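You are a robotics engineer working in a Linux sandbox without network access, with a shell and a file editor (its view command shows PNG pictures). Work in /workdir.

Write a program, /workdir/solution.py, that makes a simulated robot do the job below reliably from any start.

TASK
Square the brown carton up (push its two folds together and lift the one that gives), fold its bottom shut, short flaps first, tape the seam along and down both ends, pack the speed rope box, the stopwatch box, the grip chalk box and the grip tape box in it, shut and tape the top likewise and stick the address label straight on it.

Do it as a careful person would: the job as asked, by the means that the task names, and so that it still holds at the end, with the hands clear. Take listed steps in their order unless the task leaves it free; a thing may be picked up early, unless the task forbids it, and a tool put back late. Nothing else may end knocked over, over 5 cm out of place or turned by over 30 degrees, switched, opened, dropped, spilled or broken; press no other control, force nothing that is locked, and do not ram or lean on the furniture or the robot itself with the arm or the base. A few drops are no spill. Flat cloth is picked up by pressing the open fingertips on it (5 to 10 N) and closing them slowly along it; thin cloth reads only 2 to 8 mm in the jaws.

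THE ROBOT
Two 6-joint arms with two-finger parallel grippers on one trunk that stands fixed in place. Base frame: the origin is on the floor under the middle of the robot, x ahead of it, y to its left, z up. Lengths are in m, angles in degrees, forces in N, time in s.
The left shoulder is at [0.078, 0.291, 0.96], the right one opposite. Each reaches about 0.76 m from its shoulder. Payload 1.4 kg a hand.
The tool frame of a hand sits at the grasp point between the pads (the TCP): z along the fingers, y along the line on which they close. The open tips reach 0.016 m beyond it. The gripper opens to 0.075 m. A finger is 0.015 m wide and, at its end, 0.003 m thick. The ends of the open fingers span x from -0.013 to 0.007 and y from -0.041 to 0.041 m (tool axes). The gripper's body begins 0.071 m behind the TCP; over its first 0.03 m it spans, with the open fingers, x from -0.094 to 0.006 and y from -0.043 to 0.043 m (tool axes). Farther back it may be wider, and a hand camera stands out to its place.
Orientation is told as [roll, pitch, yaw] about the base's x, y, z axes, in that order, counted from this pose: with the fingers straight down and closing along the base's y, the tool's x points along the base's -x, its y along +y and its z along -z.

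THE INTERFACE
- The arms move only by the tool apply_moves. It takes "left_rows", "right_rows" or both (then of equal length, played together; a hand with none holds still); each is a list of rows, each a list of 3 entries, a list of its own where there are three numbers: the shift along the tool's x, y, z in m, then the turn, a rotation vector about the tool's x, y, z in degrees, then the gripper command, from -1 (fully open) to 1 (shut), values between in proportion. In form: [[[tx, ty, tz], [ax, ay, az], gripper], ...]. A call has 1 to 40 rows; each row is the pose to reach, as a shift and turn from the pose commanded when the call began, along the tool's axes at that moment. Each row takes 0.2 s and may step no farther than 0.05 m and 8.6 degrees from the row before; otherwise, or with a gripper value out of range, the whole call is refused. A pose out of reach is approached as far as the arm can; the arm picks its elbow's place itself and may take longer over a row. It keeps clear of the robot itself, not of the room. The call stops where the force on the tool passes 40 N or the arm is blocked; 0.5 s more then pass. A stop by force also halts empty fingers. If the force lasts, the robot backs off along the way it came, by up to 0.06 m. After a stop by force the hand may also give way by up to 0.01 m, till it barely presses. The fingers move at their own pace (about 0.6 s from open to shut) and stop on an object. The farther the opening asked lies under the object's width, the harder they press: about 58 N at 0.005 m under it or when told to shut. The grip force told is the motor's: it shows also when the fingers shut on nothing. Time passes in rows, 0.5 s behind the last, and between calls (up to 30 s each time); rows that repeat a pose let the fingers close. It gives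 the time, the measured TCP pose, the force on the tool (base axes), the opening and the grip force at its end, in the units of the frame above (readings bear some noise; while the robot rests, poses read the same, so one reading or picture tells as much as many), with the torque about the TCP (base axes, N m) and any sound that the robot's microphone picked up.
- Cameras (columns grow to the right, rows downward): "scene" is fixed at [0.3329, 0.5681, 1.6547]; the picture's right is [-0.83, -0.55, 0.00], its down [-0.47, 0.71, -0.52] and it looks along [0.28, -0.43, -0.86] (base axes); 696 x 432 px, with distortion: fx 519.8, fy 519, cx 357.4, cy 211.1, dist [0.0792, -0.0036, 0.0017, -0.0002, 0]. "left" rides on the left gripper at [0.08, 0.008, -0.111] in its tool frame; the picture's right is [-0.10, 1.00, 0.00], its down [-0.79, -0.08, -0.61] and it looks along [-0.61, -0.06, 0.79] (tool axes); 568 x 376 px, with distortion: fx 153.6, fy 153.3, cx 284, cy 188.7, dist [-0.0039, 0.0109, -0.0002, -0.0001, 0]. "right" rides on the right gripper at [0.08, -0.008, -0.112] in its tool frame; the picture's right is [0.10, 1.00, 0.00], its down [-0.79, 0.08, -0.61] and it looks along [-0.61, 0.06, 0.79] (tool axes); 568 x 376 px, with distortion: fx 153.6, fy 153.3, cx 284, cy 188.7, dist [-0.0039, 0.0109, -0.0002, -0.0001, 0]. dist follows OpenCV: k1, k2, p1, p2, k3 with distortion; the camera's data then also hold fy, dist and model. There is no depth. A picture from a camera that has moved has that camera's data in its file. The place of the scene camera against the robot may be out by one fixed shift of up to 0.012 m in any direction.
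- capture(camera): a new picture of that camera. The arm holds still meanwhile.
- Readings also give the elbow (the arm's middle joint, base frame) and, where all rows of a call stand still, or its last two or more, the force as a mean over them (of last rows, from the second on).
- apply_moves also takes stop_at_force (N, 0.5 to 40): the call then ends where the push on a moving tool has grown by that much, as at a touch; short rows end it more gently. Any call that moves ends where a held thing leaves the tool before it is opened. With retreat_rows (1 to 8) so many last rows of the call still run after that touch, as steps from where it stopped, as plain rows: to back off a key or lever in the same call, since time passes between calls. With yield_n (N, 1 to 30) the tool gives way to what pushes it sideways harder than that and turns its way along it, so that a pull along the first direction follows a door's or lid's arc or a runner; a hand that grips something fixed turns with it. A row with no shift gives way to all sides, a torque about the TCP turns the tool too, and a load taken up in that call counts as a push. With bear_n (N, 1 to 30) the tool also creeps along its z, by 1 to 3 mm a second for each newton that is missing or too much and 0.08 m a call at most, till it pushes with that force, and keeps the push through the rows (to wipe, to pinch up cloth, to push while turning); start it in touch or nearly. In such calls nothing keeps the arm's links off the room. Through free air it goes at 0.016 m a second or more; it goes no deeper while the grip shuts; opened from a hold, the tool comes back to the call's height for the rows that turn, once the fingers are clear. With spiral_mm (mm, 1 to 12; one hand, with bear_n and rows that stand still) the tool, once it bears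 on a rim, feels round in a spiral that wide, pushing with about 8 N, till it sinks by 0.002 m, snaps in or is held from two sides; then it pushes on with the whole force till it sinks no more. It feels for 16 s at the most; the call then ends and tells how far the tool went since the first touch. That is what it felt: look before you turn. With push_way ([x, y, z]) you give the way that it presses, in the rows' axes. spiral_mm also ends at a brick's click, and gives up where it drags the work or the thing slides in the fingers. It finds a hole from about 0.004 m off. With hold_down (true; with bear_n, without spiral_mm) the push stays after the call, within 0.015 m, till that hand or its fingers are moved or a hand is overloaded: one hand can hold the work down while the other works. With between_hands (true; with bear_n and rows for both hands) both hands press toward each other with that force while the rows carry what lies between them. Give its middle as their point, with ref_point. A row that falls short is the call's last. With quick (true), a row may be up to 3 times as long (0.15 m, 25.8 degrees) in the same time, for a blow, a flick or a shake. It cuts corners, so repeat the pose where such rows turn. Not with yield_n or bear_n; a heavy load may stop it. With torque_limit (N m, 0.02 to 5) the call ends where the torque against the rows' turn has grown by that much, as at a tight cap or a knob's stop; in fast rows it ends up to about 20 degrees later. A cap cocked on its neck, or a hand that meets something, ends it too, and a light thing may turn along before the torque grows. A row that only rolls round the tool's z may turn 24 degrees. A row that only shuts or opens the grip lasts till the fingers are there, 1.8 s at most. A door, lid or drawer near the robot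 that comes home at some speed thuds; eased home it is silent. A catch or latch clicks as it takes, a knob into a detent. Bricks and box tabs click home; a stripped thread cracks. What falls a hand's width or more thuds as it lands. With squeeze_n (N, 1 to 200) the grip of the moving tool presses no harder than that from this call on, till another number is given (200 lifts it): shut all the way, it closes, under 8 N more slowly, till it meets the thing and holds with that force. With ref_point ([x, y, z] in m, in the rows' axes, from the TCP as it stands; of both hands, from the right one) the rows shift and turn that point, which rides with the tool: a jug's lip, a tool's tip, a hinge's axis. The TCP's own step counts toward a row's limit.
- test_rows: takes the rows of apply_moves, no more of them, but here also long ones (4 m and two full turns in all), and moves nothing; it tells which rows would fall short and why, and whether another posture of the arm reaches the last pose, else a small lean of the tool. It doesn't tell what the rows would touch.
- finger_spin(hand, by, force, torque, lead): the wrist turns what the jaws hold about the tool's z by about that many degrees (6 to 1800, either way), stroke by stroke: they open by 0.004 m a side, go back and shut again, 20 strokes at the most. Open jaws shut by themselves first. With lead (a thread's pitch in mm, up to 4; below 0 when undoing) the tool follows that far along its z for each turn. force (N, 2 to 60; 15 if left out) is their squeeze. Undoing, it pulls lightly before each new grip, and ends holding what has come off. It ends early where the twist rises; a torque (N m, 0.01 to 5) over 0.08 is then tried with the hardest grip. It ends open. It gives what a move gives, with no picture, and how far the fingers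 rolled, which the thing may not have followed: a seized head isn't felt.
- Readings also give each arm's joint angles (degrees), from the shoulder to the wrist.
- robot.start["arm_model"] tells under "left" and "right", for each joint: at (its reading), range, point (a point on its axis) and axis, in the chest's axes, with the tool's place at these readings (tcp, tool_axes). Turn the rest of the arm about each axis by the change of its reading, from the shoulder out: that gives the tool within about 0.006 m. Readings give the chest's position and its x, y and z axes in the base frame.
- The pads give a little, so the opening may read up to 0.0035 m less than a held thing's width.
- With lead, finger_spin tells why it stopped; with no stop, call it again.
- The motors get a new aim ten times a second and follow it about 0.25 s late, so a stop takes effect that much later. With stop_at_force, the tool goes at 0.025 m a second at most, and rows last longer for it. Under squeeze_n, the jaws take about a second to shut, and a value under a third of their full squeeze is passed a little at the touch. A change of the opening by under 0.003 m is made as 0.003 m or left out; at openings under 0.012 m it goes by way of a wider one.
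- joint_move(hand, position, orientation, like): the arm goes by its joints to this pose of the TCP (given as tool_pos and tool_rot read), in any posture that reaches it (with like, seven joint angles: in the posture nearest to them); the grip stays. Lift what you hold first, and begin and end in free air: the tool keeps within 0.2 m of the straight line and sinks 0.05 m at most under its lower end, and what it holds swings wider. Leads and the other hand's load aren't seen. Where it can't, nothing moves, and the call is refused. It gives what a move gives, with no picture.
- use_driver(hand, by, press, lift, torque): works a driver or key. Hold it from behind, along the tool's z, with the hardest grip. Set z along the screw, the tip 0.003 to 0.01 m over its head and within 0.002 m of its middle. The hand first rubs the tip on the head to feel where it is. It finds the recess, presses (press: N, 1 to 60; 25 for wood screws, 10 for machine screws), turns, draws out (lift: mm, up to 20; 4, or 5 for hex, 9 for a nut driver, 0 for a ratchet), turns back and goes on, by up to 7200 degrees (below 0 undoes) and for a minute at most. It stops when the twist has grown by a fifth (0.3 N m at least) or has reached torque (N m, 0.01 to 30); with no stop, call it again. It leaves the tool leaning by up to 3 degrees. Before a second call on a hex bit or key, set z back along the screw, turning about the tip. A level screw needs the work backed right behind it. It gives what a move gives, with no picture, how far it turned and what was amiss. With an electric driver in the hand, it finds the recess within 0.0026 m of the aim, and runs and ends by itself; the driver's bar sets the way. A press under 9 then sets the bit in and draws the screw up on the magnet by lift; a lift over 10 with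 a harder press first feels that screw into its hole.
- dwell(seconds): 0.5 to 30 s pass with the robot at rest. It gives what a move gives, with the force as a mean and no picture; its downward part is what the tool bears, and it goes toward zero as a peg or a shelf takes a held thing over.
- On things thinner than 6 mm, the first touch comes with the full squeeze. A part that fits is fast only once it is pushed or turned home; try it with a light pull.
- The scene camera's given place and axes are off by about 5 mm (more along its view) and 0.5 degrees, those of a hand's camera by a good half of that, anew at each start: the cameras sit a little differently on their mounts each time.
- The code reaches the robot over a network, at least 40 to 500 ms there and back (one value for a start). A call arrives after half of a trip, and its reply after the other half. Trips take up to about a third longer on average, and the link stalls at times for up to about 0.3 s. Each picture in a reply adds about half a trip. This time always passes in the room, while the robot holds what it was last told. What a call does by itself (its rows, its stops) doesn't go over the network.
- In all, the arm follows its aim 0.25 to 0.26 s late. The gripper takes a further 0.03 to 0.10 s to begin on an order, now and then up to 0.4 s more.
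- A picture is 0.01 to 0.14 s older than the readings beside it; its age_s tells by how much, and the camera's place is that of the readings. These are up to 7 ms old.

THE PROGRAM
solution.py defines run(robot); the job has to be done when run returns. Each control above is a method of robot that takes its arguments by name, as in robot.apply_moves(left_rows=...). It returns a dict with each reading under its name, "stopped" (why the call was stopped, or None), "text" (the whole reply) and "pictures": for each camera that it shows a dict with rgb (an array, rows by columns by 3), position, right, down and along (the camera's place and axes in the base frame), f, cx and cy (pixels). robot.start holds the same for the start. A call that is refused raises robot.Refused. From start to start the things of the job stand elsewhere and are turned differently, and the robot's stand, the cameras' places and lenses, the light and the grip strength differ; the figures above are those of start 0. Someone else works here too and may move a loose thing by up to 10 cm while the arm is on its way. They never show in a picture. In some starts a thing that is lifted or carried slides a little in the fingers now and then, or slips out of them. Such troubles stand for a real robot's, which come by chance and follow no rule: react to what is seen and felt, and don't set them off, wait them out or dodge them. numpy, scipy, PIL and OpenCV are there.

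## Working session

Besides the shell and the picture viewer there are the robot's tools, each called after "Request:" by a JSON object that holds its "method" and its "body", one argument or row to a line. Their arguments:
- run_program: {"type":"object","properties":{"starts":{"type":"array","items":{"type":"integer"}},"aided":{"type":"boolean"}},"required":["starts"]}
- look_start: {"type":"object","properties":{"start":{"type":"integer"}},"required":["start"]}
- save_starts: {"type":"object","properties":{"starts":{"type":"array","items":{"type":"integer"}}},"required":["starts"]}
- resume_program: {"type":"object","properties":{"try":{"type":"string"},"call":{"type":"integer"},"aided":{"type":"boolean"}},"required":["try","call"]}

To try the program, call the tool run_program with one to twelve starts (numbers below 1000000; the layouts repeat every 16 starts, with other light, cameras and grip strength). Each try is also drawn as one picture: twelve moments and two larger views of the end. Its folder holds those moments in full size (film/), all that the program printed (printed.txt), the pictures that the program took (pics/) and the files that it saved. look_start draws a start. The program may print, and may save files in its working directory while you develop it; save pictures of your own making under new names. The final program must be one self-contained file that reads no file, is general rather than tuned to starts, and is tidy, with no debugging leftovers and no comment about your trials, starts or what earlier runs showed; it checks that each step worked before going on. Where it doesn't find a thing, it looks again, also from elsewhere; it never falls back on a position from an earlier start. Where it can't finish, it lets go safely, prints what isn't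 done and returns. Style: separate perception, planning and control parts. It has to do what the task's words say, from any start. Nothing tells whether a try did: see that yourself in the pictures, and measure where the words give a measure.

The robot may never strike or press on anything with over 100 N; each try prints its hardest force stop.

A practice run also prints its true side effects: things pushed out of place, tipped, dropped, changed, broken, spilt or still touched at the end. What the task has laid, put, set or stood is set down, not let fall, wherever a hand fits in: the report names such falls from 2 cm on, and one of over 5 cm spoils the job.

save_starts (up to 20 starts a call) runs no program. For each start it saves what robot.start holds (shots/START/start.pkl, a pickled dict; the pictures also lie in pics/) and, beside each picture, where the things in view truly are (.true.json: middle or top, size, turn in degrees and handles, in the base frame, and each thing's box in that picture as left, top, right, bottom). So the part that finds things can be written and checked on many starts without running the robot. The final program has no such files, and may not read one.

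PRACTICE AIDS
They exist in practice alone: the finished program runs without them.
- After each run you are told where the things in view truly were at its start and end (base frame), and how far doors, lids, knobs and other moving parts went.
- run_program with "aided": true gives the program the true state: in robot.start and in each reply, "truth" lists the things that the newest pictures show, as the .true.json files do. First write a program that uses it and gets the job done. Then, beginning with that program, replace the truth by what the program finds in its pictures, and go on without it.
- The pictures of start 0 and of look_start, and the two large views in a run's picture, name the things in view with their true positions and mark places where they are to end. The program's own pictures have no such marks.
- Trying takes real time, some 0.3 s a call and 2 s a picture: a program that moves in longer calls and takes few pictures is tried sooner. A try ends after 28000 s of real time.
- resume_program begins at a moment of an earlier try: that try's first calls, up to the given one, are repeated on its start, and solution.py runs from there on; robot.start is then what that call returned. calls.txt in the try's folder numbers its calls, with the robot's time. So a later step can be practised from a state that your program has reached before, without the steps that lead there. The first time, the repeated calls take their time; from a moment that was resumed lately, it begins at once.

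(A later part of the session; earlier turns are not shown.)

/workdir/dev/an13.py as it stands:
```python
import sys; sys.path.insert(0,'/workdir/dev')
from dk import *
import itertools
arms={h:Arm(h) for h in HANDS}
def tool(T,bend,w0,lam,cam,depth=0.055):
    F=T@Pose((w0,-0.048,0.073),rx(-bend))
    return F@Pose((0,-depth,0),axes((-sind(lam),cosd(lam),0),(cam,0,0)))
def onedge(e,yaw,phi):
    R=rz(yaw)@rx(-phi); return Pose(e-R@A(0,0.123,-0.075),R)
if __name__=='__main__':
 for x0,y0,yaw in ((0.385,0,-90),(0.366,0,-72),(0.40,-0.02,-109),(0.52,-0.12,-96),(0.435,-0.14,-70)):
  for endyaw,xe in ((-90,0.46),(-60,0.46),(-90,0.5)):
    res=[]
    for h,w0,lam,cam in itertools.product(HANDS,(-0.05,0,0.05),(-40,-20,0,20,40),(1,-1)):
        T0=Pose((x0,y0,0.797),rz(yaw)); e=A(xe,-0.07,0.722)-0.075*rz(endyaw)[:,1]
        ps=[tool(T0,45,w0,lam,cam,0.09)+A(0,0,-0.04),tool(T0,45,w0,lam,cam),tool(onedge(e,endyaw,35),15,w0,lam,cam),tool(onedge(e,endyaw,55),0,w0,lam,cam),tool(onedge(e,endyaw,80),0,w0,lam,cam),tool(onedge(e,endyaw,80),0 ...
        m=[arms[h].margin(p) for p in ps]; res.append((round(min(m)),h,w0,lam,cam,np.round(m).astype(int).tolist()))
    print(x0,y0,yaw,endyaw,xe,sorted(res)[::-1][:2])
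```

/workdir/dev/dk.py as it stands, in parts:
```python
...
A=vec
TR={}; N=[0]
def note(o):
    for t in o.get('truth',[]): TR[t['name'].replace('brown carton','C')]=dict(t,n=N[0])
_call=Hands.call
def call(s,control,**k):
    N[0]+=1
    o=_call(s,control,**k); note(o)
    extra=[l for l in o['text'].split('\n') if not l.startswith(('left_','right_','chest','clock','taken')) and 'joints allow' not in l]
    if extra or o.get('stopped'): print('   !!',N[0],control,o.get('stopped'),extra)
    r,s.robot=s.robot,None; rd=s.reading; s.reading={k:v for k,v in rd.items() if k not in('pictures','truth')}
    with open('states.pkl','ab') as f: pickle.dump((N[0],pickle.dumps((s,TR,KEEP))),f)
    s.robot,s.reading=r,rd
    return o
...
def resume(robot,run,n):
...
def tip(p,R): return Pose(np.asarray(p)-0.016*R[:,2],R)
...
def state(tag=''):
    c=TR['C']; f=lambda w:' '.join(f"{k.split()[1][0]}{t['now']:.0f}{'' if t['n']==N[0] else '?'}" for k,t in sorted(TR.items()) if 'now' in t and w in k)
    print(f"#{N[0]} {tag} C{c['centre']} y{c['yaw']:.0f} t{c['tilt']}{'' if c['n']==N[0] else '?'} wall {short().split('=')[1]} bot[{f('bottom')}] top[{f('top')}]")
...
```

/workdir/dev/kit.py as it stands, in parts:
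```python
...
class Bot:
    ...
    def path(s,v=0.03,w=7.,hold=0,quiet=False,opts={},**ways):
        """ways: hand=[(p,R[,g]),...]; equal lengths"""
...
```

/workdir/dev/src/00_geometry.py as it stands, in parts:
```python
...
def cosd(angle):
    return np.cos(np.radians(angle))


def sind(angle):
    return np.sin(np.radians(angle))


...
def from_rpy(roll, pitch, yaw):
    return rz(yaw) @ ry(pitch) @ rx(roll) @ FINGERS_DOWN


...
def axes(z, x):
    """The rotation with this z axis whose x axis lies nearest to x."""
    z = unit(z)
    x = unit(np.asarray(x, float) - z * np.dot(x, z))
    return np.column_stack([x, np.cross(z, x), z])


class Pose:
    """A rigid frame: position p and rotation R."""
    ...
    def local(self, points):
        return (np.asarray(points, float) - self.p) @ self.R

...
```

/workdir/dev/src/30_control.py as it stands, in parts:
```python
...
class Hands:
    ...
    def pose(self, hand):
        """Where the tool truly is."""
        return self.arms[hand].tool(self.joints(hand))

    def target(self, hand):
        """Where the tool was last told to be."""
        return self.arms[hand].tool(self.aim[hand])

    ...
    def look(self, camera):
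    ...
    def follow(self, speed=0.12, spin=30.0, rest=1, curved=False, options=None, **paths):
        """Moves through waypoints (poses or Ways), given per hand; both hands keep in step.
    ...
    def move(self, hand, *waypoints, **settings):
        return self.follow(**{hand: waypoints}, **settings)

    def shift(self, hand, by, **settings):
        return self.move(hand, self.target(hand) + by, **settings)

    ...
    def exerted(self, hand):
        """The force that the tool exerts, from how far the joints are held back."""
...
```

Request:
{"method": "resume_program", "body": {
  "try": "033_start9",
  "call": 59,
  "aided": true
}}

```text
start 9: the program ran to its end; ended at 143 s after 33 calls; force stops 0; side effects: pp carton back bottom is still touched; picture: runs/038_start9/film.png
truly, at the start (base frame, m): brown carton middle [0.385, 0.005, 0.724], turned -90.0 degrees; speed rope box middle [0.447, 0.346, 0.738], turned 101.0 degrees; brown carton inside top [0.343, 0.005, 0.8], turned -90.0 degrees; stopwatch box middle [0.315, 0.2, 0.734], turned 3.0 degrees; grip chalk box middle [0.476, 0.181, 0.738], turned 15.0 degrees; grip tape box middle [0.598, 0.126, 0.737], turned -85.0 degrees; address label middle [0.586, -0.26, 0.795], turned -90.0 degrees; red tape gun middle [0.414, -0.426, 0.749], turned 10.0 degrees; brown carton left bottom flap middle [0.303, 0.03, 0.73], turned to 0.0 degrees (shut 90.0, open 0.0); brown carton left wall middle [0.385, 0.03, 0.73], turned to 2.0 degrees (shut 90.0, open 0.0); brown carton front bottom flap middle [0.299, 0.005, 0.724], turned to 0.0 degrees (shut 90.0, open 0.0); brown carton left top flap middle [0.467, 0.03, 0.73], turned to 0.0 degrees (shut 90.0, open 0.0);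 brown carton front top flap middle [0.471, 0.005, 0.724], turned to 0.0 degrees (shut 90.0, open 0.0); brown carton right bottom flap middle [0.303, -0.17, 0.726], turned to -0.0 degrees (shut 90.0, open 0.0); game ball middle [0.305, -0.715, 0.733], turned 90.0 degrees; brown carton right wall middle [0.385, -0.17, 0.726], turned to 2.0 degrees (shut 90.0, open 0.0)
truly, at the end (base frame, m): brown carton middle [0.367, -0.055, 0.846], turned -90.0 degrees; speed rope box middle [0.447, 0.346, 0.738], turned 101.0 degrees; brown carton inside top [0.444, -0.055, 0.888], turned -90.0 degrees; stopwatch box middle [0.315, 0.2, 0.734], turned 3.0 degrees; grip chalk box middle [0.476, 0.181, 0.738], turned 15.0 degrees; grip tape box middle [0.598, 0.126, 0.737], turned -85.0 degrees; brown carton back bottom flap middle [0.519, -0.071, 0.932], turned to 1.4 degrees (shut 90.0, open 0.0); brown carton left bottom flap middle [0.444, 0.037, 0.928], turned to 2.4 degrees (shut 90.0, open 0.0); brown carton back wall middle [0.52, -0.071, 0.846], turned to 96.0 degrees (shut 90.0, open 0.0); brown carton right bottom flap middle [0.443, -0.165, 0.928], turned to -0.0 degrees (shut 90.0, open 0.0); brown carton left wall middle [0.445, 0.039, 0.846], turned to 84.0 degrees (shut 90.0, open 0.0); brown carton front bottom flap middle [0.367, -0.055, 0.932], turned to -1.3 degrees (shut 90.0, open 0.0); brown carton right wall middle [0.443, -0.165, 0.846], turned to 84.0 degrees (shut 90.0, open 0.0); brown carton left top flap middle [0.445, 0.039, 0.764], turned to 0.0 degrees (shut 90.0, open 0.0); brown carton back top flap middle [0.519, -0.071, 0.76], turned to 1.1 degrees (shut 90.0, open 0.0); brown carton right top flap middle [0.443, -0.165, 0.764], turned to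 0.0 degrees (shut 90.0, open 0.0)
truly, parts that move: brown carton left bottom flap turns from 90 (shut) to 0 (open) degrees: 0 at the start, 0 to 14.3 on the way, 2.4 at the end; brown carton left wall turns from 90 (shut) to 0 (open) degrees: 2 at the start, 2 to 116.4 on the way, 84 at the end; brown carton front bottom flap turns from 90 (shut) to 0 (open) degrees: 0 at the start, -1.3 to 0 on the way, -1.3 at the end; brown carton left top flap turns from 90 (shut) to 0 (open) degrees: 0 at the start, 0 to 0 on the way, 0 at the end; brown carton front top flap turns from 90 (shut) to 0 (open) degrees: 0 at the start, 0 to 2.6 on the way, 1.2 at the end; brown carton right bottom flap turns from 90 (shut) to 0 (open) degrees: -0 at the start, -0 to -0 on the way, -0 at the end; brown carton right wall turns from 90 (shut) to 0 (open) degrees: 2 at the start, 2 to 116.4 on the way, 84 at the end; brown carton back bottom flap turns from 90 (shut) to 0 (open) degrees: 5.3 at the start, 0.2 to 5.3 on the way, 1.4 at the end
#64 0 C[0.375, -0.007, 0.846] y-90 t90 wall 70.3 bot[b3 f0 l6 r-0] top[b1 f2 l0 r0]
      F [[-0.5, -1.9, -0.6]] err [[-1.0, -5.0, 6.0]]
#66 10 C[0.372, -0.012, 0.846] y-89 t90 wall 71.2 bot[b2 f-1 l11 r-0] top[b0 f2 l0 r0]
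      F [[-1.1, -3.3, -1.3]] err [[1.0, -4.0, 4.0]]
#68 20 C[0.363, -0.07, 0.846] y-89 t90 wall 92.4 bot[b2 f-1 l14 r-0] top[b-0 f2 l0 r0]
      F [[-0.7, -3.1, -1.2]] err [[-3.0, -5.0, -4.0]]
#70 30 C[0.366, -0.079, 0.846] y-90 t90 wall 94.5 bot[b1 f-1 l14 r-0] top[b0 f1 l0 r0]
      F [[0.0, -4.1, -1.5]] err [[-5.0, 0.0, -12.0]]
#72 45 C[0.367, -0.094, 0.846] y-90 t90 wall 98.8 bot[b0 f-1 l14 r-0] top[b0 f1 l0 r0]
      F [[0.7, -5.3, -1.0]] err [[-8.0, 11.0, -28.0]]
#74 60 C[0.378, -0.128, 0.846] y-90 t90 wall 112.2 bot[b1 f-1 l2 r-0] top[b1 f1 l0 r0]
      F [[0.5, -1.7, 1.2]] err [[-15.0, 9.0, -32.0]]
#76 75 C[0.378, -0.127, 0.846] y-90 t90 wall 111.8 bot[b1 f-1 l2 r-0] top[b1 f1 l0 r0]
      F [[-0.8, -2.5, -2.5]] err [[-2.0, 13.0, -23.0]]
#78 90 C[0.376, -0.123, 0.846] y-90 t90 wall 110.0 bot[b1 f-1 l2 r-0] top[b1 f1 l0 r0]
      F [[-0.6, -0.0, -1.0]] err [[-9.0, 13.0, -22.0]]
#80 ('back', 90) C[0.383, -0.138, 0.846] y-90 t90 wall 116.4 bot[b1 f-1 l2 r-0] top[b1 f1 l0 r0]
      F [[0.6, -0.5, 1.0]] err [[-5.0, 4.0, -8.0]]
#82 ('back', 75) C[0.382, -0.137, 0.846] y-90 t90 wall 116.2 bot[b1 f-1 l2 r-0] top[b1 f1 l0 r0]
      F [[0.2, -0.5, 0.3]] err [[-3.0, 3.0, -7.0]]
#84 ('back', 60) C[0.378, -0.128, 0.846] y-90 t90 wall 112.3 bot[b1 f-1 l2 r-0] top[b1 f1 l0 r0]
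      F [[0.1, -0.5, 0.2]] err [[-1.0, 2.0, -6.0]]
#86 ('back', 45) C[0.372, -0.109, 0.846] y-90 t90 wall 104.7 bot[b1 f-1 l2 r-0] top[b1 f1 l0 r0]
      F [[0.2, -0.5, 0.7]] err [[-1.0, 3.0, -8.0]]
#88 ('back', 30) C[0.368, -0.088, 0.846] y-90 t90 wall 96.6 bot[b1 f-1 l2 r-0] top[b1 f1 l0 r0]
      F [[-0.1, 0.3, 0.8]] err [[-2.0, 1.0, -7.0]]
#90 free C[0.368, -0.055, 0.846] y-90 t90 wall 84.0 bot[b1 f-1 l2 r-0] top[b1 f1 l0 r0]
      F [[-0.2, 0.2, 0.3]] err [[1.0, 0.0, -3.0]]
#92 10s C[0.367, -0.055, 0.846] y-90 t90 wall 84.0 bot[b1 f-1 l2 r-0] top[b1 f1 l0 r0]
      F [[0.0, -0.4, -0.1]] err [[1.0, 1.0, -1.0]]
```

```bash
cd /workdir; cat > solution.py <<'E'
import sys; sys.path.insert(0,'/workdir/dev')
from dk import *
from an13 import tool,onedge
def run(robot):
    H=resume(robot,'038',63); P=H.target('right')
    B=Pose((0.521-0.076,-0.057,0.846),rz(-91)); inw=B.R[:,0]
    def see(tag):
        H.look('left'); state(tag); t=B.local(H.pose('left').at(TIP))-(-0.101,0.076,0.044); k=B.local(TR['C back wall']['centre'])
        print('     tip',np.round(t*1e3),'F',np.round(H.exerted('left')@B.R,1),'back',np.round(k[0]*1e3),np.round(H.exerted('right')@B.R,1))
    def go(x,z,F,th,d=0.022):
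        n=cosd(th)*inw-sind(th)*Z
        H.follow(speed=0.03,rest=3,left=[Way(tip(B.at(-0.101+x,0.076-d,0.044+z),from_rpy(-55,-20,0)),SHUT,F*n)],right=[Way(P,push=-F*cosd(th)*inw-2*Z)])
    for x,z,F,th in ((0,.064,2,5),(.01,.064,3,10),(.02,.064,3,15),(.03,.062,3,20),(.04,.058,3,25),(.05,.052,3,35),(.06,.044,3,45)):
        go(x,z,F,th); see(x)
    go(0.02,0.06,0,0); see('back'); go(-0.03,0.07,0,0); see('free')
E
python3 dev/mock.py; sed -n 4,8p runs/038_start9/calls.txt
```

```text
mock ok, calls 81 clock 121.7
4 9.4 s apply_moves
5 13.0 s apply_moves
6 13.2 s capture
7 15.0 s apply_moves
8 15.2 s capture
```

Request:
{"method": "resume_program", "body": {
  "try": "038_start9",
  "call": 63,
  "aided": true
}}

```text
start 9: the program ran to its end; ended at 125 s after 18 calls; force stops 0; side effects: pp carton back bottom is still touched; picture: runs/039_start9/film.png
truly, at the start (base frame, m): brown carton middle [0.385, 0.005, 0.724], turned -90.0 degrees; speed rope box middle [0.447, 0.346, 0.738], turned 101.0 degrees; brown carton inside top [0.343, 0.005, 0.8], turned -90.0 degrees; stopwatch box middle [0.315, 0.2, 0.734], turned 3.0 degrees; grip chalk box middle [0.476, 0.181, 0.738], turned 15.0 degrees; grip tape box middle [0.598, 0.126, 0.737], turned -85.0 degrees; address label middle [0.586, -0.26, 0.795], turned -90.0 degrees; red tape gun middle [0.414, -0.426, 0.749], turned 10.0 degrees; brown carton left bottom flap middle [0.303, 0.03, 0.73], turned to 0.0 degrees (shut 90.0, open 0.0); brown carton left wall middle [0.385, 0.03, 0.73], turned to 2.0 degrees (shut 90.0, open 0.0); brown carton front bottom flap middle [0.299, 0.005, 0.724], turned to 0.0 degrees (shut 90.0, open 0.0); brown carton left top flap middle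 [0.467, 0.03, 0.73], turned to 0.0 degrees (shut 90.0, open 0.0); brown carton front top flap middle [0.471, 0.005, 0.724], turned to 0.0 degrees (shut 90.0, open 0.0); brown carton right bottom flap middle [0.303, -0.17, 0.726], turned to -0.0 degrees (shut 90.0, open 0.0); game ball middle [0.305, -0.715, 0.733], turned 90.0 degrees; brown carton right wall middle [0.385, -0.17, 0.726], turned to 2.0 degrees (shut 90.0, open 0.0)
truly, at the end (base frame, m): brown carton middle [0.375, -0.069, 0.846], turned -91.0 degrees; speed rope box middle [0.447, 0.346, 0.738], turned 101.0 degrees; brown carton inside top [0.451, -0.071, 0.888], turned -91.0 degrees; stopwatch box middle [0.315, 0.2, 0.734], turned 3.0 degrees; grip chalk box middle [0.476, 0.181, 0.738], turned 15.0 degrees; grip tape box middle [0.598, 0.126, 0.737], turned -85.0 degrees; brown carton back bottom flap middle [0.527, -0.069, 0.932], turned to 2.2 degrees (shut 90.0, open 0.0); brown carton left bottom flap middle [0.454, 0.021, 0.927], turned to 17.1 degrees (shut 90.0, open 0.0); brown carton back wall middle [0.528, -0.069, 0.846], turned to 88.7 degrees (shut 90.0, open 0.0); brown carton right bottom flap middle [0.449, -0.171, 0.928], turned to -0.0 degrees (shut 90.0, open 0.0); brown carton left wall middle [0.454, 0.033, 0.846], turned to 91.3 degrees (shut 90.0, open 0.0); brown carton front bottom flap middle [0.375, -0.069, 0.932], turned to 0.0 degrees (shut 90.0, open 0.0); brown carton right wall middle [0.45, -0.171, 0.846], turned to 91.3 degrees (shut 90.0, open 0.0); brown carton back top flap middle [0.527, -0.069, 0.76], turned to 2.2 degrees (shut 90.0, open 0.0); brown carton left top flap middle [0.454, 0.033, 0.764], turned to 0.0 degrees (shut 90.0, open 0.0); brown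 carton right top flap middle [0.449, -0.171, 0.764], turned to 0.0 degrees (shut 90.0, open 0.0)
truly, parts that move: brown carton left bottom flap turns from 90 (shut) to 0 (open) degrees: 0 at the start, 0 to 25.8 on the way, 17.1 at the end; brown carton left wall turns from 90 (shut) to 0 (open) degrees: 2 at the start, 2 to 92.5 on the way, 91.3 at the end; brown carton front bottom flap turns from 90 (shut) to 0 (open) degrees: 0 at the start, 0 to 0 on the way, 0 at the end; brown carton left top flap turns from 90 (shut) to 0 (open) degrees: 0 at the start, 0 to 0 on the way, 0 at the end; brown carton front top flap turns from 90 (shut) to 0 (open) degrees: 0 at the start, 0 to 1.5 on the way, 1.3 at the end; brown carton right bottom flap turns from 90 (shut) to 0 (open) degrees: -0 at the start, -0 to -0 on the way, -0 at the end; brown carton right wall turns from 90 (shut) to 0 (open) degrees: 2 at the start, 2 to 92.5 on the way, 91.3 at the end; brown carton back bottom flap turns from 90 (shut) to 0 (open) degrees: 2.7 at the start, 1.7 to 2.7 on the way, 2.2 at the end
#65 0 C[0.373, -0.018, 0.846] y-89 t90 wall 74.4 bot[b2 f0 l6 r-0] top[b1 f2 l0 r0]
     tip [  1. -22.  67.] F [ 1.6 -0.2 -0.3] back -1.0 [-2.   1.  -4.1]
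#67 0.01 C[0.368, -0.044, 0.846] y-89 t90 wall 84.5 bot[b2 f0 l10 r-0] top[b1 f2 l0 r0]
     tip [ 10. -21.  67.] F [ 3.1 -0.2 -1.1] back -1.0 [-2.8  0.7 -4.1]
#69 0.02 C[0.368, -0.062, 0.846] y-89 t90 wall 91.6 bot[b2 f0 l14 r-0] top[b1 f2 l0 r0]
     tip [ 18. -22.  66.] F [ 3.8  0.2 -1.5] back -1.0 [-2.7  0.6 -4.1]
#71 0.03 C[0.369, -0.064, 0.846] y-89 t90 wall 92.2 bot[b2 f0 l17 r-0] top[b2 f1 l0 r0]
     tip [ 23. -24.  63.] F [ 6.   1.2 -2.3] back -1.0 [-2.7  0.5 -4.2]
#73 0.04 C[0.371, -0.066, 0.846] y-90 t90 wall 92.5 bot[b2 f0 l22 r-0] top[b2 f1 l0 r0]
     tip [ 29. -24.  59.] F [ 7.3  1.7 -3.2] back -1.0 [-3.2  0.5 -4.8]
#75 0.05 C[0.374, -0.068, 0.846] y-90 t90 wall 92.0 bot[b2 f0 l24 r-0] top[b3 f1 l0 r0]
     tip [ 36. -21.  56.] F [ 8.3  1.9 -4.3] back -1.0 [-3.7  0.4 -5.3]
#77 0.06 C[0.377, -0.07, 0.846] y-91 t90 wall 91.6 bot[b2 f0 l26 r-0] top[b4 f0 l0 r0]
     tip [ 43. -17.  55.] F [ 9.8  2.  -6.2] back -1.0 [-4.2  0.2 -6.1]
#79 back C[0.375, -0.069, 0.846] y-91 t90 wall 91.3 bot[b2 f0 l17 r-0] top[b2 f1 l0 r0]
     tip [ 20. -23.  54.] F [-0.1  0.2  0.6] back -1.0 [-2.  -0.  -6.1]
#81 free C[0.375, -0.069, 0.846] y-91 t90 wall 91.3 bot[b2 f0 l17 r-0] top[b2 f1? l0 r0]
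     tip [-30. -23.  62.] F [-0.6 -0.3  0.5] back 11.0 [-2.  -0.  -6.2]
```

```bash
cd /workdir; cat > solution.py <<'E'
import sys; sys.path.insert(0,'/workdir/dev')
from dk import *
from an13 import tool,onedge
def run(robot):
    H=resume(robot,'038',61); P=H.target('right')
    B=Pose((0.521-0.076,-0.057,0.846),rz(-91)); inw=B.R[:,0]
    def see(tag):
        H.look('left'); state(tag); t=B.local(H.pose('left').at(TIP))-(-0.101,0.076,0.044)
        print('     tip',np.round(t*1e3),'F',np.round(H.exerted('left')@B.R,1))
    def ways(th,M,d,r=0.064,out=0):
        n=cosd(th)*inw-sind(th)*Z; b=np.interp(th,(0,90,120),(52,45,30))
        p=B.at(-0.101,0.076-d,0.044)+r*(sind(th)*inw+cosd(th)*Z)-(0.005+out)*n
        return dict(left=[Way(tip(p,axes(sind(b)*inw-cosd(b)*Z,-Z)),SHUT,M/r*n)],right=[Way(P,push=-M/r*cosd(th)*inw-2*Z)])
    H.follow(curved=True,**ways(0,0,0.03,0.1,0.06)); H.follow(speed=0.06,**ways(0,0,0.03,out=0.015))
    for th,M,d,r in ((5,.15,.03,.064),(14,.25,.03,.064),(22,.25,.035,.064),(32,.2,.045,.062),(45,.2,.06,.06),(60,.2,.076,.058),(75,.2,.076,.055),(90,.2,.076,.05),(105,.2,.076,.05)):
        H.follow(speed=0.03,rest=3,**ways(th,M,d,r)); see(th)
    for th in (90,75,60): H.follow(speed=0.04,rest=3,**ways(th,0,0.076,0.05)); see(('back',th))
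    H.follow(**ways(45,0,0.076,0.05,0.04)); see('free');  H.call('dwell',seconds=15); see('15s')
E
python3 dev/mock.py
```

```text
mock ok, calls 91 clock 129.3
```

Request:
{"method": "resume_program", "body": {
  "try": "038_start9",
  "call": 61,
  "aided": true
}}

```text
start 9: the program ran to its end; ended at 150 s after 30 calls; force stops 0; side effects: pp carton back bottom is still touched; picture: runs/040_start9/film.png
truly, at the start (base frame, m): brown carton middle [0.385, 0.005, 0.724], turned -90.0 degrees; speed rope box middle [0.447, 0.346, 0.738], turned 101.0 degrees; brown carton inside top [0.343, 0.005, 0.8], turned -90.0 degrees; stopwatch box middle [0.315, 0.2, 0.734], turned 3.0 degrees; grip chalk box middle [0.476, 0.181, 0.738], turned 15.0 degrees; grip tape box middle [0.598, 0.126, 0.737], turned -85.0 degrees; address label middle [0.586, -0.26, 0.795], turned -90.0 degrees; red tape gun middle [0.414, -0.426, 0.749], turned 10.0 degrees; brown carton left bottom flap middle [0.303, 0.03, 0.73], turned to 0.0 degrees (shut 90.0, open 0.0); brown carton left wall middle [0.385, 0.03, 0.73], turned to 2.0 degrees (shut 90.0, open 0.0); brown carton front bottom flap middle [0.299, 0.005, 0.724], turned to 0.0 degrees (shut 90.0, open 0.0); brown carton left top flap middle [0.467, 0.03, 0.73], turned to 0.0 degrees (shut 90.0, open 0.0); brown carton front top flap middle [0.471, 0.005, 0.724], turned to 0.0 degrees (shut 90.0, open 0.0); brown carton right bottom flap middle [0.303, -0.17, 0.726], turned to -0.0 degrees (shut 90.0, open 0.0); game ball middle [0.305, -0.715, 0.733], turned 90.0 degrees; brown carton right wall middle [0.385, -0.17, 0.726], turned to 2.0 degrees (shut 90.0, open 0.0)
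truly, at the end (base frame, m): brown carton middle [0.369, -0.051, 0.846], turned -89.0 degrees; speed rope box middle [0.447, 0.346, 0.738], turned 101.0 degrees; brown carton inside top [0.445, -0.05, 0.888], turned -89.0 degrees; stopwatch box middle [0.315, 0.2, 0.734], turned 3.0 degrees; grip chalk box middle [0.476, 0.181, 0.738], turned 15.0 degrees; grip tape box middle [0.598, 0.126, 0.737], turned -85.0 degrees; brown carton back bottom flap middle [0.521, -0.055, 0.932], turned to 2.2 degrees (shut 90.0, open 0.0); brown carton left bottom flap middle [0.443, 0.021, 0.917], turned to 45.0 degrees (shut 90.0, open 0.0); brown carton back wall middle [0.522, -0.055, 0.846], turned to 92.9 degrees (shut 90.0, open 0.0); brown carton left wall middle [0.443, 0.048, 0.846], turned to 87.1 degrees (shut 90.0, open 0.0); brown carton right bottom flap middle [0.448, -0.155, 0.928], turned to -0.0 degrees (shut 90.0, open 0.0); brown carton front bottom flap middle [0.368, -0.051, 0.932], turned to -1.5 degrees (shut 90.0, open 0.0); brown carton right wall middle [0.448, -0.155, 0.846], turned to 87.1 degrees (shut 90.0, open 0.0); brown carton left top flap middle [0.443, 0.048, 0.764], turned to 0.0 degrees (shut 90.0, open 0.0); brown carton back top flap middle [0.522, -0.055, 0.76], turned to 0.8 degrees (shut 90.0, open 0.0); brown carton front top flap middle [0.369, -0.051, 0.76], turned to 1.2 degrees (shut 90.0, open 0.0)
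truly, parts that move: brown carton left bottom flap turns from 90 (shut) to 0 (open) degrees: 0 at the start, 0 to 83.7 on the way, 45 at the end; brown carton left wall turns from 90 (shut) to 0 (open) degrees: 2 at the start, 2 to 87.3 on the way, 87.1 at the end; brown carton front bottom flap turns from 90 (shut) to 0 (open) degrees: 0 at the start, -3.6 to 0 on the way, -1.5 at the end; brown carton left top flap turns from 90 (shut) to 0 (open) degrees: 0 at the start, 0 to 0 on the way, 0 at the end; brown carton front top flap turns from 90 (shut) to 0 (open) degrees: 0 at the start, 0 to 3.5 on the way, 1.2 at the end; brown carton right bottom flap turns from 90 (shut) to 0 (open) degrees: -0 at the start, -0 to -0 on the way, -0 at the end; brown carton right wall turns from 90 (shut) to 0 (open) degrees: 2 at the start, 2 to 87.3 on the way, 87.1 at the end; brown carton back bottom flap turns from 90 (shut) to 0 (open) degrees: 2.7 at the start, 2 to 2.7 on the way, 2.2 at the end
#65 5 C[0.372, -0.031, 0.846] y-89 t90 wall 79.2 bot[b3 f0 l8 r-0] top[b2 f2? l0 r0]
     tip [  6. -28.  72.] F [ 1.8 -0.  -1.6]
#67 14 C[0.371, -0.04, 0.846] y-89 t90 wall 82.9 bot[b2 f0 l14 r-0] top[b2 f2? l0 r0]
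     tip [ 16. -29.  70.] F [ 2.9 -0.3 -1.9]
#69 22 C[0.37, -0.048, 0.846] y-89 t90 wall 85.9 bot[b2 f0 l22 r-0] top[b2 f2? l0 r0]
     tip [ 27. -29.  68.] F [ 2.1 -0.8 -2.5]
#71 32 C[0.37, -0.048, 0.846] y-89 t90 wall 85.9 bot[b2 f0 l28 r-0] top[b1 f2? l0 r0]
     tip [ 34. -30.  65.] F [ 1.8 -1.9 -3.4]
#73 45 C[0.368, -0.048, 0.846] y-89 t90 wall 85.9 bot[b2 f-0 l40 r-0] top[b0 f3 l0 r0?]
     tip [ 40. -47.  48.] F [ 2.  -1.7 -3.1]
#75 60 C[0.367, -0.048, 0.846] y-89 t90 wall 85.8 bot[b2 f-1 l49 r-0] top[b-0 f3 l0 r0]
     tip [ 45. -54.  40.] F [ 2.1 -2.7 -3.8]
#77 75 C[0.367, -0.048, 0.846] y-89 t90 wall 85.7 bot[b2 f-2 l58 r-0] top[b-0 f4 l0 r0]
     tip [ 50. -55.  32.] F [ 1.9 -2.2 -5.4]
#79 90 C[0.367, -0.048, 0.846] y-89 t90 wall 85.8 bot[b2 f-4 l66 r-0] top[b-0 f3 l0 r0]
     tip [ 52. -55.  24.] F [ 1.3 -1.5 -7.4]
#81 105 C[0.367, -0.052, 0.846] y-89 t90 wall 87.3 bot[b2 f-2 l84 r-0] top[b-1 f2 l0 r0]
     tip [ 57. -55.   9.] F [-1.3 -1.7 -6.2]
#83 ('back', 90) C[0.367, -0.052, 0.846] y-89 t90 wall 87.3 bot[b2 f-2 l81 r-0] top[b-1 f2 l0 r0]
     tip [ 53. -62.  14.] F [-0.6 -2.  -0.8]
#85 ('back', 75) C[0.367, -0.052, 0.846] y-89 t90 wall 87.3 bot[b2 f-2 l69 r-0] top[b-1 f2 l0 r0]
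     tip [ 49. -65.  24.] F [-0.1 -1.2 -0.6]
#87 ('back', 60) C[0.367, -0.052, 0.846] y-89 t90 wall 87.3 bot[b2 f-2 l58 r-0] top[b-0 f2 l0 r0]
     tip [ 42. -70.  31.] F [-0.3 -0.7  0.5]
#89 free C[0.368, -0.052, 0.846] y-89 t90 wall 87.3 bot[b2 f-2 l45 r-0] top[b0 f1 l0 r0]
     tip [  4. -75.  64.] F [-0.5 -0.2  1.1]
#91 15s C[0.369, -0.051, 0.846] y-89 t90 wall 87.1 bot[b2 f-2 l45 r-0] top[b1 f1 l0 r0]
     tip [  4. -75.  66.] F [-0.   0.   0.2]
```

```bash
cd /workdir
cat > solution.py <<'E'
import sys; sys.path.insert(0,'/workdir/dev')
from dk import *
def run(robot):
    H=resume(robot,'040',81); P=H.target('right')
    B=Pose((0.445,-0.054,0.846),rz(-89)); inw=B.R[:,0]
    def see(tag):
        H.look('left'); state(tag); t=B.local(H.pose('left').at(TIP))-(-0.101,0.076,0.044)
        print('     tip',np.round(t*1e3),'F',np.round(H.exerted('left')@B.R,1))
    def ways(th,M,d=0.076,r=0.052,out=0):
        n=cosd(th)*inw-sind(th)*Z; b=np.interp(th,(0,90,120,150,170),(52,45,22,0,-8))
        p=B.at(-0.101,0.076-d,0.044)+r*(sind(th)*inw+cosd(th)*Z)-(0.005+out)*n
        return dict(left=[Way(tip(p,axes(sind(b)*inw-cosd(b)*Z,-Z-inw)),SHUT,M/r*n)],right=[Way(P,push=-M/r*cosd(th)*inw-2*Z)])
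    H.call('dwell',seconds=30); H.call('dwell',seconds=30); see('held')
    H.follow(speed=0.04,**ways(75,0)); H.follow(**ways(45,0,out=0.03)); see('free')
    H.follow(speed=0.05,**ways(50,0.05)); H.follow(speed=0.05,**ways(70,0.15))
    for th in (90,105,120,135,150):
        H.follow(speed=0.04,rest=3,**ways(th,0.25)); see(th)
    for th in (130,110,90,70): H.follow(speed=0.05,**ways(th,0))
    H.follow(**ways(60,0,out=0.03)); see('free')
E
python3 dev/mock.py
```

```text
mock ok, calls 105 clock 147.6
```

Request:
{"method": "resume_program", "body": {
  "try": "040_start9",
  "call": 81,
  "aided": true
}}

```text
start 9: the program ran to its end; ended at 215 s after 28 calls; force stops 0; side effects: pp carton back bottom is still touched; picture: runs/041_start9/film.png
truly, at the start (base frame, m): brown carton middle [0.385, 0.005, 0.724], turned -90.0 degrees; speed rope box middle [0.447, 0.346, 0.738], turned 101.0 degrees; brown carton inside top [0.343, 0.005, 0.8], turned -90.0 degrees; stopwatch box middle [0.315, 0.2, 0.734], turned 3.0 degrees; grip chalk box middle [0.476, 0.181, 0.738], turned 15.0 degrees; grip tape box middle [0.598, 0.126, 0.737], turned -85.0 degrees; address label middle [0.586, -0.26, 0.795], turned -90.0 degrees; red tape gun middle [0.414, -0.426, 0.749], turned 10.0 degrees; brown carton left bottom flap middle [0.303, 0.03, 0.73], turned to 0.0 degrees (shut 90.0, open 0.0); brown carton left wall middle [0.385, 0.03, 0.73], turned to 2.0 degrees (shut 90.0, open 0.0); brown carton front bottom flap middle [0.299, 0.005, 0.724], turned to 0.0 degrees (shut 90.0, open 0.0); brown carton left top flap middle [0.467, 0.03, 0.73], turned to 0.0 degrees (shut 90.0, open 0.0); brown carton front top flap middle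 [0.471, 0.005, 0.724], turned to 0.0 degrees (shut 90.0, open 0.0); brown carton right bottom flap middle [0.303, -0.17, 0.726], turned to -0.0 degrees (shut 90.0, open 0.0); game ball middle [0.305, -0.715, 0.733], turned 90.0 degrees; brown carton right wall middle [0.385, -0.17, 0.726], turned to 2.0 degrees (shut 90.0, open 0.0)
truly, at the end (base frame, m): brown carton middle [0.37, -0.071, 0.846], turned -91.0 degrees; speed rope box middle [0.447, 0.346, 0.738], turned 101.0 degrees; brown carton inside top [0.447, -0.072, 0.888], turned -91.0 degrees; stopwatch box middle [0.315, 0.2, 0.734], turned 3.0 degrees; grip chalk box middle [0.476, 0.181, 0.738], turned 15.0 degrees; grip tape box middle [0.598, 0.126, 0.737], turned -85.0 degrees; brown carton back bottom flap middle [0.522, -0.068, 0.932], turned to 2.3 degrees (shut 90.0, open 0.0); brown carton left bottom flap middle [0.449, -0.003, 0.906], turned to 66.0 degrees (shut 90.0, open 0.0); brown carton left wall middle [0.448, 0.032, 0.846], turned to 91.7 degrees (shut 90.0, open 0.0); brown carton back wall middle [0.523, -0.068, 0.846], turned to 88.3 degrees (shut 90.0, open 0.0); brown carton right bottom flap middle [0.445, -0.171, 0.928], turned to -0.0 degrees (shut 90.0, open 0.0); brown carton front bottom flap middle [0.369, -0.07, 0.932], turned to -1.5 degrees (shut 90.0, open 0.0); brown carton right wall middle [0.445, -0.171, 0.846], turned to 91.7 degrees (shut 90.0, open 0.0); brown carton left top flap middle [0.448, 0.032, 0.764], turned to 0.0 degrees (shut 90.0, open 0.0); brown carton back top flap middle [0.524, -0.068, 0.76], turned to -1.4 degrees (shut 90.0, open 0.0); brown carton front top flap middle [0.371, -0.071, 0.76], turned to 1.5 degrees (shut 90.0, open 0.0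)
truly, parts that move: brown carton left bottom flap turns from 90 (shut) to 0 (open) degrees: 0 at the start, 0 to 113.6 on the way, 66 at the end; brown carton left wall turns from 90 (shut) to 0 (open) degrees: 2 at the start, 2 to 92 on the way, 91.7 at the end; brown carton front bottom flap turns from 90 (shut) to 0 (open) degrees: 0 at the start, -3.6 to 0 on the way, -1.5 at the end; brown carton left top flap turns from 90 (shut) to 0 (open) degrees: 0 at the start, 0 to 0 on the way, 0 at the end; brown carton front top flap turns from 90 (shut) to 0 (open) degrees: 0 at the start, 0 to 4.6 on the way, 1.5 at the end; brown carton right bottom flap turns from 90 (shut) to 0 (open) degrees: -0 at the start, -0 to -0 on the way, -0 at the end; brown carton right wall turns from 90 (shut) to 0 (open) degrees: 2 at the start, 2 to 92 on the way, 91.7 at the end; brown carton back bottom flap turns from 90 (shut) to 0 (open) degrees: 2.7 at the start, 1 to 3.1 on the way, 2.3 at the end
#84 held C[0.366, -0.052, 0.846] y-89 t90 wall 87.4 bot[b2 f-2 l87 r-0] top[b-1 f2 l0 r0]
     tip [ 62. -54.   6.] F [-1.9 -2.  -4.2]
#87 free C[0.366, -0.052, 0.846] y-89 t90 wall 87.3 bot[b2 f-2 l51 r-0] top[b-1 f2 l0 r0]
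     tip [ 11. -74.  57.] F [ 0.  -0.2  0.5]
#91 90 C[0.369, -0.052, 0.846] y-89 t90 wall 87.5 bot[b2 f-2 l97 r-0] top[b1 f1 l0 r0]
     tip [ 50. -79.  -1.] F [-0.8 -0.4 -3.2]
#93 105 C[0.369, -0.052, 0.846] y-89 t90 wall 87.5 bot[b2 f-2 l111 r-0] top[b1 f1 l0 r0]
     tip [ 48. -80. -13.] F [-1.1  0.2 -3.8]
   !! 94 apply_moves None ['left hand out of reach, approached as far as the arm can: row 2 (row 2: the arm would meet the other arm; short by 0.006 m and 8.0 degrees)']
   !! 96 joint_move stopped (left hand): the arm was blocked (forearm on the other arm); the commanded pose is now the measured one ['stops so far: 1', 'stopped (left hand): the arm was blocked (forearm on the other arm); the commanded pose is now the measured one']
#97 120 C[0.369, -0.051, 0.846] y-89 t90 wall 87.2 bot[b2 f-2 l113 r-0] top[b1 f1 l0 r0]
     tip [ 49. -78. -12.] F [-0.   0.2 -1.1]
   !! 98 apply_moves stopped in row 1 (left hand): the arm was blocked (forearm on the other arm); the commanded pose is now the measured one ['stops so far: 2', 'stopped in row 1 (left hand): the arm was blocked (forearm on the other arm); the commanded pose is now the measured one']
   !! 100 joint_move None ['stops so far: 2']
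#101 135 C[0.369, -0.051, 0.846] y-89 t90 wall 87.2 bot[b2 f-2 l112 r-0] top[b1 f1 l0 r0]
     tip [ 49. -78. -11.] F [ 0.   0.  -0.1]
   !! 102 apply_moves None ['the left forearm leant on something, up to 19 N', 'stops so far: 2']
#103 150 C[0.382, -0.069, 0.846] y-98 t90 wall 86.7 bot[b1 f-2 l67 r-0] top[b1 f1 l0 r0?]
     tip [  5. -29.   4.] F [ 0.2 -4.  -6.5]
   !! 104 apply_moves None ['the left forearm leant on something, up to 17 N', 'stops so far: 2']
   !! 105 apply_moves None ['stops so far: 2']
   !! 106 apply_moves None ['stops so far: 2']
   !! 107 apply_moves None ['stops so far: 2']
   !! 108 apply_moves None ['stops so far: 2']
#109 free C[0.37, -0.071, 0.846] y-91 t90 wall 91.7 bot[b2 f-2 l66 r-0] top[b-1 f2 l0 r0]
     tip [ 27. -75.  55.] F [-0.3 -0.3  0.9]
```

```bash
cd /workdir
cat > solution.py <<'E'
import sys; sys.path.insert(0,'/workdir/dev')
from dk import *
def run(robot):
    H=resume(robot,'041',109); P=H.target('right')
    B=Pose((0.446,-0.069,0.846),rz(-91)); inw=B.R[:,1]
    def see(tag):
        H.look('left'); state(tag); t=B.local(H.pose('left').at(TIP))-(0,-0.076,0.048)
        print('     tip',np.round(t*1e3),'F',np.round(H.exerted('left')@B.R,1))
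    def ways(th,M,r=0.064,out=0):
        n=cosd(th)*inw-sind(th)*Z
        p=B.at(-0.06,-0.076,0.048)+r*(sind(th)*inw+cosd(th)*Z)-(0.005+out)*n
        return dict(left=[Way(tip(p,from_rpy(-35,np.interp(th,(0,90),(-55,-25)),0)),SHUT,M/r*n)],right=[Way(P,push=-M/r*cosd(th)*inw-6*Z)])
    H.shift('left',A(0,0.04,0.06)); H.follow(curved=True,**ways(0,0,0.11,0.05)); H.follow(speed=0.06,**ways(0,0,out=0.015))
    for th,M in ((5,.15),(14,.3),(22,.35),(32,.35),(45,.35),(60,.35),(75,.35),(90,.35)):
        H.follow(speed=0.03,rest=3,**ways(th,M)); see(th)
    H.follow(speed=0.04,rest=3,**ways(70,0)); H.follow(**ways(45,0,out=0.03)); see('free')
E
python3 dev/mock.py
```

```text
mock ok, calls 131 clock 240.1
```

Request:
{"method": "resume_program", "body": {
  "try": "041_start9",
  "call": 109,
  "aided": true
}}

```text
refused: call: 1 to 108 in that try
```

```bash
cd /workdir; python3 - <<'E'
p='dev/dk.py'; s=open(p).read()
s=s.replace("""    N[0]+=1
    o=_call(s,control,**k); note(o)""","""    o=_call(s,control,**k); N[0]+=1; note(o)""").replace("'taken'))","'taken','stops so far'))")
open(p,'w').write(s)
E
sed -i "s/P=H.target('right')/P=H.target('right'); N[0]=108/" solution.py
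```

```text
(no output)
```

Request:
{"method": "resume_program", "body": {
  "try": "041_start9",
  "call": 108,
  "aided": true
}}

```text
start 9: the program crashed; ended at 215 s after 0 calls; force stops 0; side effects: pp carton back bottom is still touched; picture: runs/042_start9/film.png
truly, at the start (base frame, m): brown carton middle [0.385, 0.005, 0.724], turned -90.0 degrees; speed rope box middle [0.447, 0.346, 0.738], turned 101.0 degrees; brown carton inside top [0.343, 0.005, 0.8], turned -90.0 degrees; stopwatch box middle [0.315, 0.2, 0.734], turned 3.0 degrees; grip chalk box middle [0.476, 0.181, 0.738], turned 15.0 degrees; grip tape box middle [0.598, 0.126, 0.737], turned -85.0 degrees; address label middle [0.586, -0.26, 0.795], turned -90.0 degrees; red tape gun middle [0.414, -0.426, 0.749], turned 10.0 degrees; brown carton left bottom flap middle [0.303, 0.03, 0.73], turned to 0.0 degrees (shut 90.0, open 0.0); brown carton left wall middle [0.385, 0.03, 0.73], turned to 2.0 degrees (shut 90.0, open 0.0); brown carton front bottom flap middle [0.299, 0.005, 0.724], turned to 0.0 degrees (shut 90.0, open 0.0); brown carton left top flap middle [0.467, 0.03, 0.73], turned to 0.0 degrees (shut 90.0, open 0.0); brown carton front top flap middle [0.471, 0.005, 0.724], turned to 0.0 degrees (shut 90.0, open 0.0); brown carton right bottom flap middle [0.303, -0.17, 0.726], turned to -0.0 degrees (shut 90.0, open 0.0); game ball middle [0.305, -0.715, 0.733], turned 90.0 degrees; brown carton right wall middle [0.385, -0.17, 0.726], turned to 2.0 degrees (shut 90.0, open 0.0)
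truly, at the end (base frame, m): brown carton middle [0.378, -0.073, 0.846], turned -90.0 degrees; speed rope box middle [0.447, 0.346, 0.738], turned 101.0 degrees; brown carton inside top [0.455, -0.073, 0.887], turned -90.0 degrees; stopwatch box middle [0.315, 0.2, 0.734], turned 3.0 degrees; grip chalk box middle [0.476, 0.181, 0.738], turned 15.0 degrees; grip tape box middle [0.598, 0.126, 0.737], turned -85.0 degrees; brown carton back bottom flap middle [0.53, -0.071, 0.93], turned to 4.4 degrees (shut 90.0, open 0.0); brown carton left bottom flap middle [0.456, -0.005, 0.905], turned to 66.0 degrees (shut 90.0, open 0.0); brown carton left wall middle [0.455, 0.03, 0.845], turned to 90.8 degrees (shut 90.0, open 0.0); brown carton back wall middle [0.532, -0.071, 0.844], turned to 89.2 degrees (shut 90.0, open 0.0); brown carton right bottom flap middle [0.456, -0.174, 0.927], turned to -0.0 degrees (shut 90.0, open 0.0); brown carton front bottom flap middle [0.378, -0.073, 0.932], turned to -1.5 degrees (shut 90.0, open 0.0); brown carton right wall middle [0.455, -0.174, 0.845], turned to 90.8 degrees (shut 90.0, open 0.0); brown carton left top flap middle [0.454, 0.03, 0.762], turned to 0.0 degrees (shut 90.0, open 0.0); brown carton back top flap middle [0.534, -0.071, 0.758], turned to -5.4 degrees (shut 90.0, open 0.0); brown carton front top flap middle [0.378, -0.073, 0.76], turned to 1.5 degrees (shut 90.0, open 0.0)
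truly, parts that move: brown carton left bottom flap turns from 90 (shut) to 0 (open) degrees: 0 at the start, 0 to 113.6 on the way, 66 at the end; brown carton left wall turns from 90 (shut) to 0 (open) degrees: 2 at the start, 2 to 91.1 on the way, 90.8 at the end; brown carton front bottom flap turns from 90 (shut) to 0 (open) degrees: 0 at the start, -1.8 to 0 on the way, -1.5 at the end; brown carton left top flap turns from 90 (shut) to 0 (open) degrees: 0 at the start, 0 to 0 on the way, 0 at the end; brown carton front top flap turns from 90 (shut) to 0 (open) degrees: 0 at the start, 0 to 5.1 on the way, 1.5 at the end; brown carton right bottom flap turns from 90 (shut) to 0 (open) degrees: -0 at the start, -0 to -0 on the way, -0 at the end; brown carton right wall turns from 90 (shut) to 0 (open) degrees: 2 at the start, 2 to 91.1 on the way, 90.8 at the end; brown carton back bottom flap turns from 90 (shut) to 0 (open) degrees: 2.1 at the start, 1.1 to 4.4 on the way, 4.4 at the end
Traceback (most recent call last):
  File "solution.py", line 4, in run
    H=resume(robot,'041',109); P=H.target('right'); N[0]=108
  File "/workdir/dev/dk.py", line 31, in resume
    assert max(H.read_pose(h).gap(Pose(robot.start[h+'_tool_pos'],from_rpy(*robot.start[h+'_tool_rot'])))[0] for h in HANDS)<0.004, 'wrong call'
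           ^^^^^^^^^^^^^^^^^^^^^^^^^^^^^^^^^^^^^^^^^^^^^^^^^^^^^^^^^^^^^^^^^^^^^^^^^^^^^^^^^^^^^^^^^^^^^^^^^^^^^^^^^^^^^^^^^^^^^^^
AssertionError: wrong call
```

```bash
cd /workdir; python3 - <<'E'
s=open('solution.py').read()
s=s.replace("H=resume(robot,'041',109); P=H.target('right'); N[0]=108","H=resume(robot,'041',93); P=H.target('right')\n    H.move('left',Way(H.target('left')+A(0,0.0,0.03),push=FREE),H.target('left')+A(0,0.03,0.07))").replace("(0.446,-0.069,0.846),rz(-91)","(0.445,-0.054,0.846),rz(-89)")
open('solution.py','w').write(s)
E
python3 dev/mock.py
```

```text
mock ok, calls 116 clock 225.6
```

Request:
{"method": "resume_program", "body": {
  "try": "041_start9",
  "call": 93,
  "aided": true
}}

```text
start 9: the program ran to its end; ended at 229 s after 23 calls; force stops 0; side effects: pp carton back bottom is still touched; picture: runs/043_start9/film.png
truly, at the start (base frame, m): brown carton middle [0.385, 0.005, 0.724], turned -90.0 degrees; speed rope box middle [0.447, 0.346, 0.738], turned 101.0 degrees; brown carton inside top [0.343, 0.005, 0.8], turned -90.0 degrees; stopwatch box middle [0.315, 0.2, 0.734], turned 3.0 degrees; grip chalk box middle [0.476, 0.181, 0.738], turned 15.0 degrees; grip tape box middle [0.598, 0.126, 0.737], turned -85.0 degrees; address label middle [0.586, -0.26, 0.795], turned -90.0 degrees; red tape gun middle [0.414, -0.426, 0.749], turned 10.0 degrees; brown carton left bottom flap middle [0.303, 0.03, 0.73], turned to 0.0 degrees (shut 90.0, open 0.0); brown carton left wall middle [0.385, 0.03, 0.73], turned to 2.0 degrees (shut 90.0, open 0.0); brown carton front bottom flap middle [0.299, 0.005, 0.724], turned to 0.0 degrees (shut 90.0, open 0.0); brown carton left top flap middle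 [0.467, 0.03, 0.73], turned to 0.0 degrees (shut 90.0, open 0.0); brown carton front top flap middle [0.471, 0.005, 0.724], turned to 0.0 degrees (shut 90.0, open 0.0); brown carton right bottom flap middle [0.303, -0.17, 0.726], turned to -0.0 degrees (shut 90.0, open 0.0); game ball middle [0.305, -0.715, 0.733], turned 90.0 degrees; brown carton right wall middle [0.385, -0.17, 0.726], turned to 2.0 degrees (shut 90.0, open 0.0)
truly, at the end (base frame, m): brown carton middle [0.41, -0.05, 0.846], turned -99.0 degrees; speed rope box middle [0.447, 0.346, 0.738], turned 101.0 degrees; brown carton inside top [0.486, -0.061, 0.887], turned -99.0 degrees; stopwatch box middle [0.315, 0.2, 0.734], turned 3.0 degrees; grip chalk box middle [0.476, 0.181, 0.738], turned 15.0 degrees; grip tape box middle [0.598, 0.126, 0.737], turned -85.0 degrees; brown carton back bottom flap middle [0.557, -0.078, 0.93], turned to 8.1 degrees (shut 90.0, open 0.0); brown carton front bottom flap middle [0.412, -0.05, 0.932], turned to 1.3 degrees (shut 90.0, open 0.0); brown carton left bottom flap middle [0.495, 0.004, 0.908], turned to 60.7 degrees (shut 90.0, open 0.0); brown carton back wall middle [0.561, -0.078, 0.844], turned to 92.3 degrees (shut 90.0, open 0.0); brown carton right bottom flap middle [0.471, -0.165, 0.927], turned to -0.0 degrees (shut 90.0, open 0.0); brown carton right wall middle [0.47, -0.165, 0.845], turned to 87.7 degrees (shut 90.0, open 0.0); brown carton left wall middle [0.501, 0.037, 0.845], turned to 87.7 degrees (shut 90.0, open 0.0); brown carton front top flap middle [0.407, -0.049, 0.76], turned to -3.5 degrees (shut 90.0, open 0.0); brown carton right top flap middle [0.469, -0.164, 0.762], turned to 0.0 degrees (shut 90.0, open 0.0); brown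 carton left top flap middle [0.5, 0.037, 0.762], turned to -0.4 degrees (shut 90.0, open 0.0)
truly, parts that move: brown carton left bottom flap turns from 90 (shut) to 0 (open) degrees: 0 at the start, 0 to 110.9 on the way, 60.7 at the end; brown carton left wall turns from 90 (shut) to 0 (open) degrees: 2 at the start, 2 to 90.9 on the way, 87.7 at the end; brown carton front bottom flap turns from 90 (shut) to 0 (open) degrees: 0 at the start, -1.8 to 7.5 on the way, 1.3 at the end; brown carton left top flap turns from 90 (shut) to 0 (open) degrees: 0 at the start, -0.4 to 0 on the way, -0.4 at the end; brown carton front top flap turns from 90 (shut) to 0 (open) degrees: 0 at the start, -19.8 to 2.4 on the way, -3.5 at the end; brown carton right bottom flap turns from 90 (shut) to 0 (open) degrees: -0 at the start, -0 to -0 on the way, -0 at the end; brown carton right wall turns from 90 (shut) to 0 (open) degrees: 2 at the start, 2 to 90.9 on the way, 87.7 at the end; brown carton back bottom flap turns from 90 (shut) to 0 (open) degrees: 2.1 at the start, 2 to 8.1 on the way, 8.1 at the end
#99 5 C[0.369, -0.058, 0.847] y-89 t90 wall 89.8 bot[b4 f5 l61 r-0] top[b1 f1 l0 r0?]
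     tip [-58.  -0.  64.] F [-2.2  0.9  0.8]
#101 14 C[0.375, -0.056, 0.847] y-90 t91 wall 90.3 bot[b5 f6 l61 r-0] top[b6 f1 l0 r0?]
     tip [-59.   9.  60.] F [-1.7  3.3  0.3]
#103 22 C[0.378, -0.051, 0.849] y-91 t91 wall 89.5 bot[b6 f5 l61 r-0] top[b9 f1 l0 r0?]
     tip [-64.  12.  45.] F [-1.7  4.   1. ]
#105 32 C[0.387, -0.048, 0.846] y-93 t91 wall 89.7 bot[b6 f5 l61 r-0] top[b14 f1 l0 r0?]
     tip [-67.  20.  41.] F [-0.6  4.3 -0.7]
#107 45 C[0.394, -0.048, 0.846] y-96 t91 wall 90.3 bot[b5 f6 l61 r-0] top[b14 f-2 l0 r0?]
     tip [-65.  31.  41.] F [ 1.6  5.6 -3.9]
#109 60 C[0.405, -0.05, 0.846] y-99 t91 wall 90.3 bot[b5 f6 l61 r-0] top[b9 f-8 l0 r0?]
     tip [-62.  43.  39.] F [ 2.3  5.3 -7.1]
#111 75 C[0.413, -0.052, 0.845] y-100 t90 wall 90.5 bot[b5 f7 l62 r-0] top[b13 f-16 l0 r0?]
     tip [-57.  46.  35.] F [  3.9   5.9 -10.6]
#113 90 C[0.419, -0.057, 0.842] y-100 t90 wall 90.9 bot[b4 f8 l62 r-0] top[b14 f-20 l-0 r0?]
     tip [-50.  49.  34.] F [  4.2   5.4 -12.5]
#116 free C[0.41, -0.05, 0.846] y-99 t91 wall 87.7 bot[b8 f1 l61 r-0] top[b3 f-4 l-0 r0?]
     tip [-59.  22.  70.] F [-0.1 -0.1  0. ]
```

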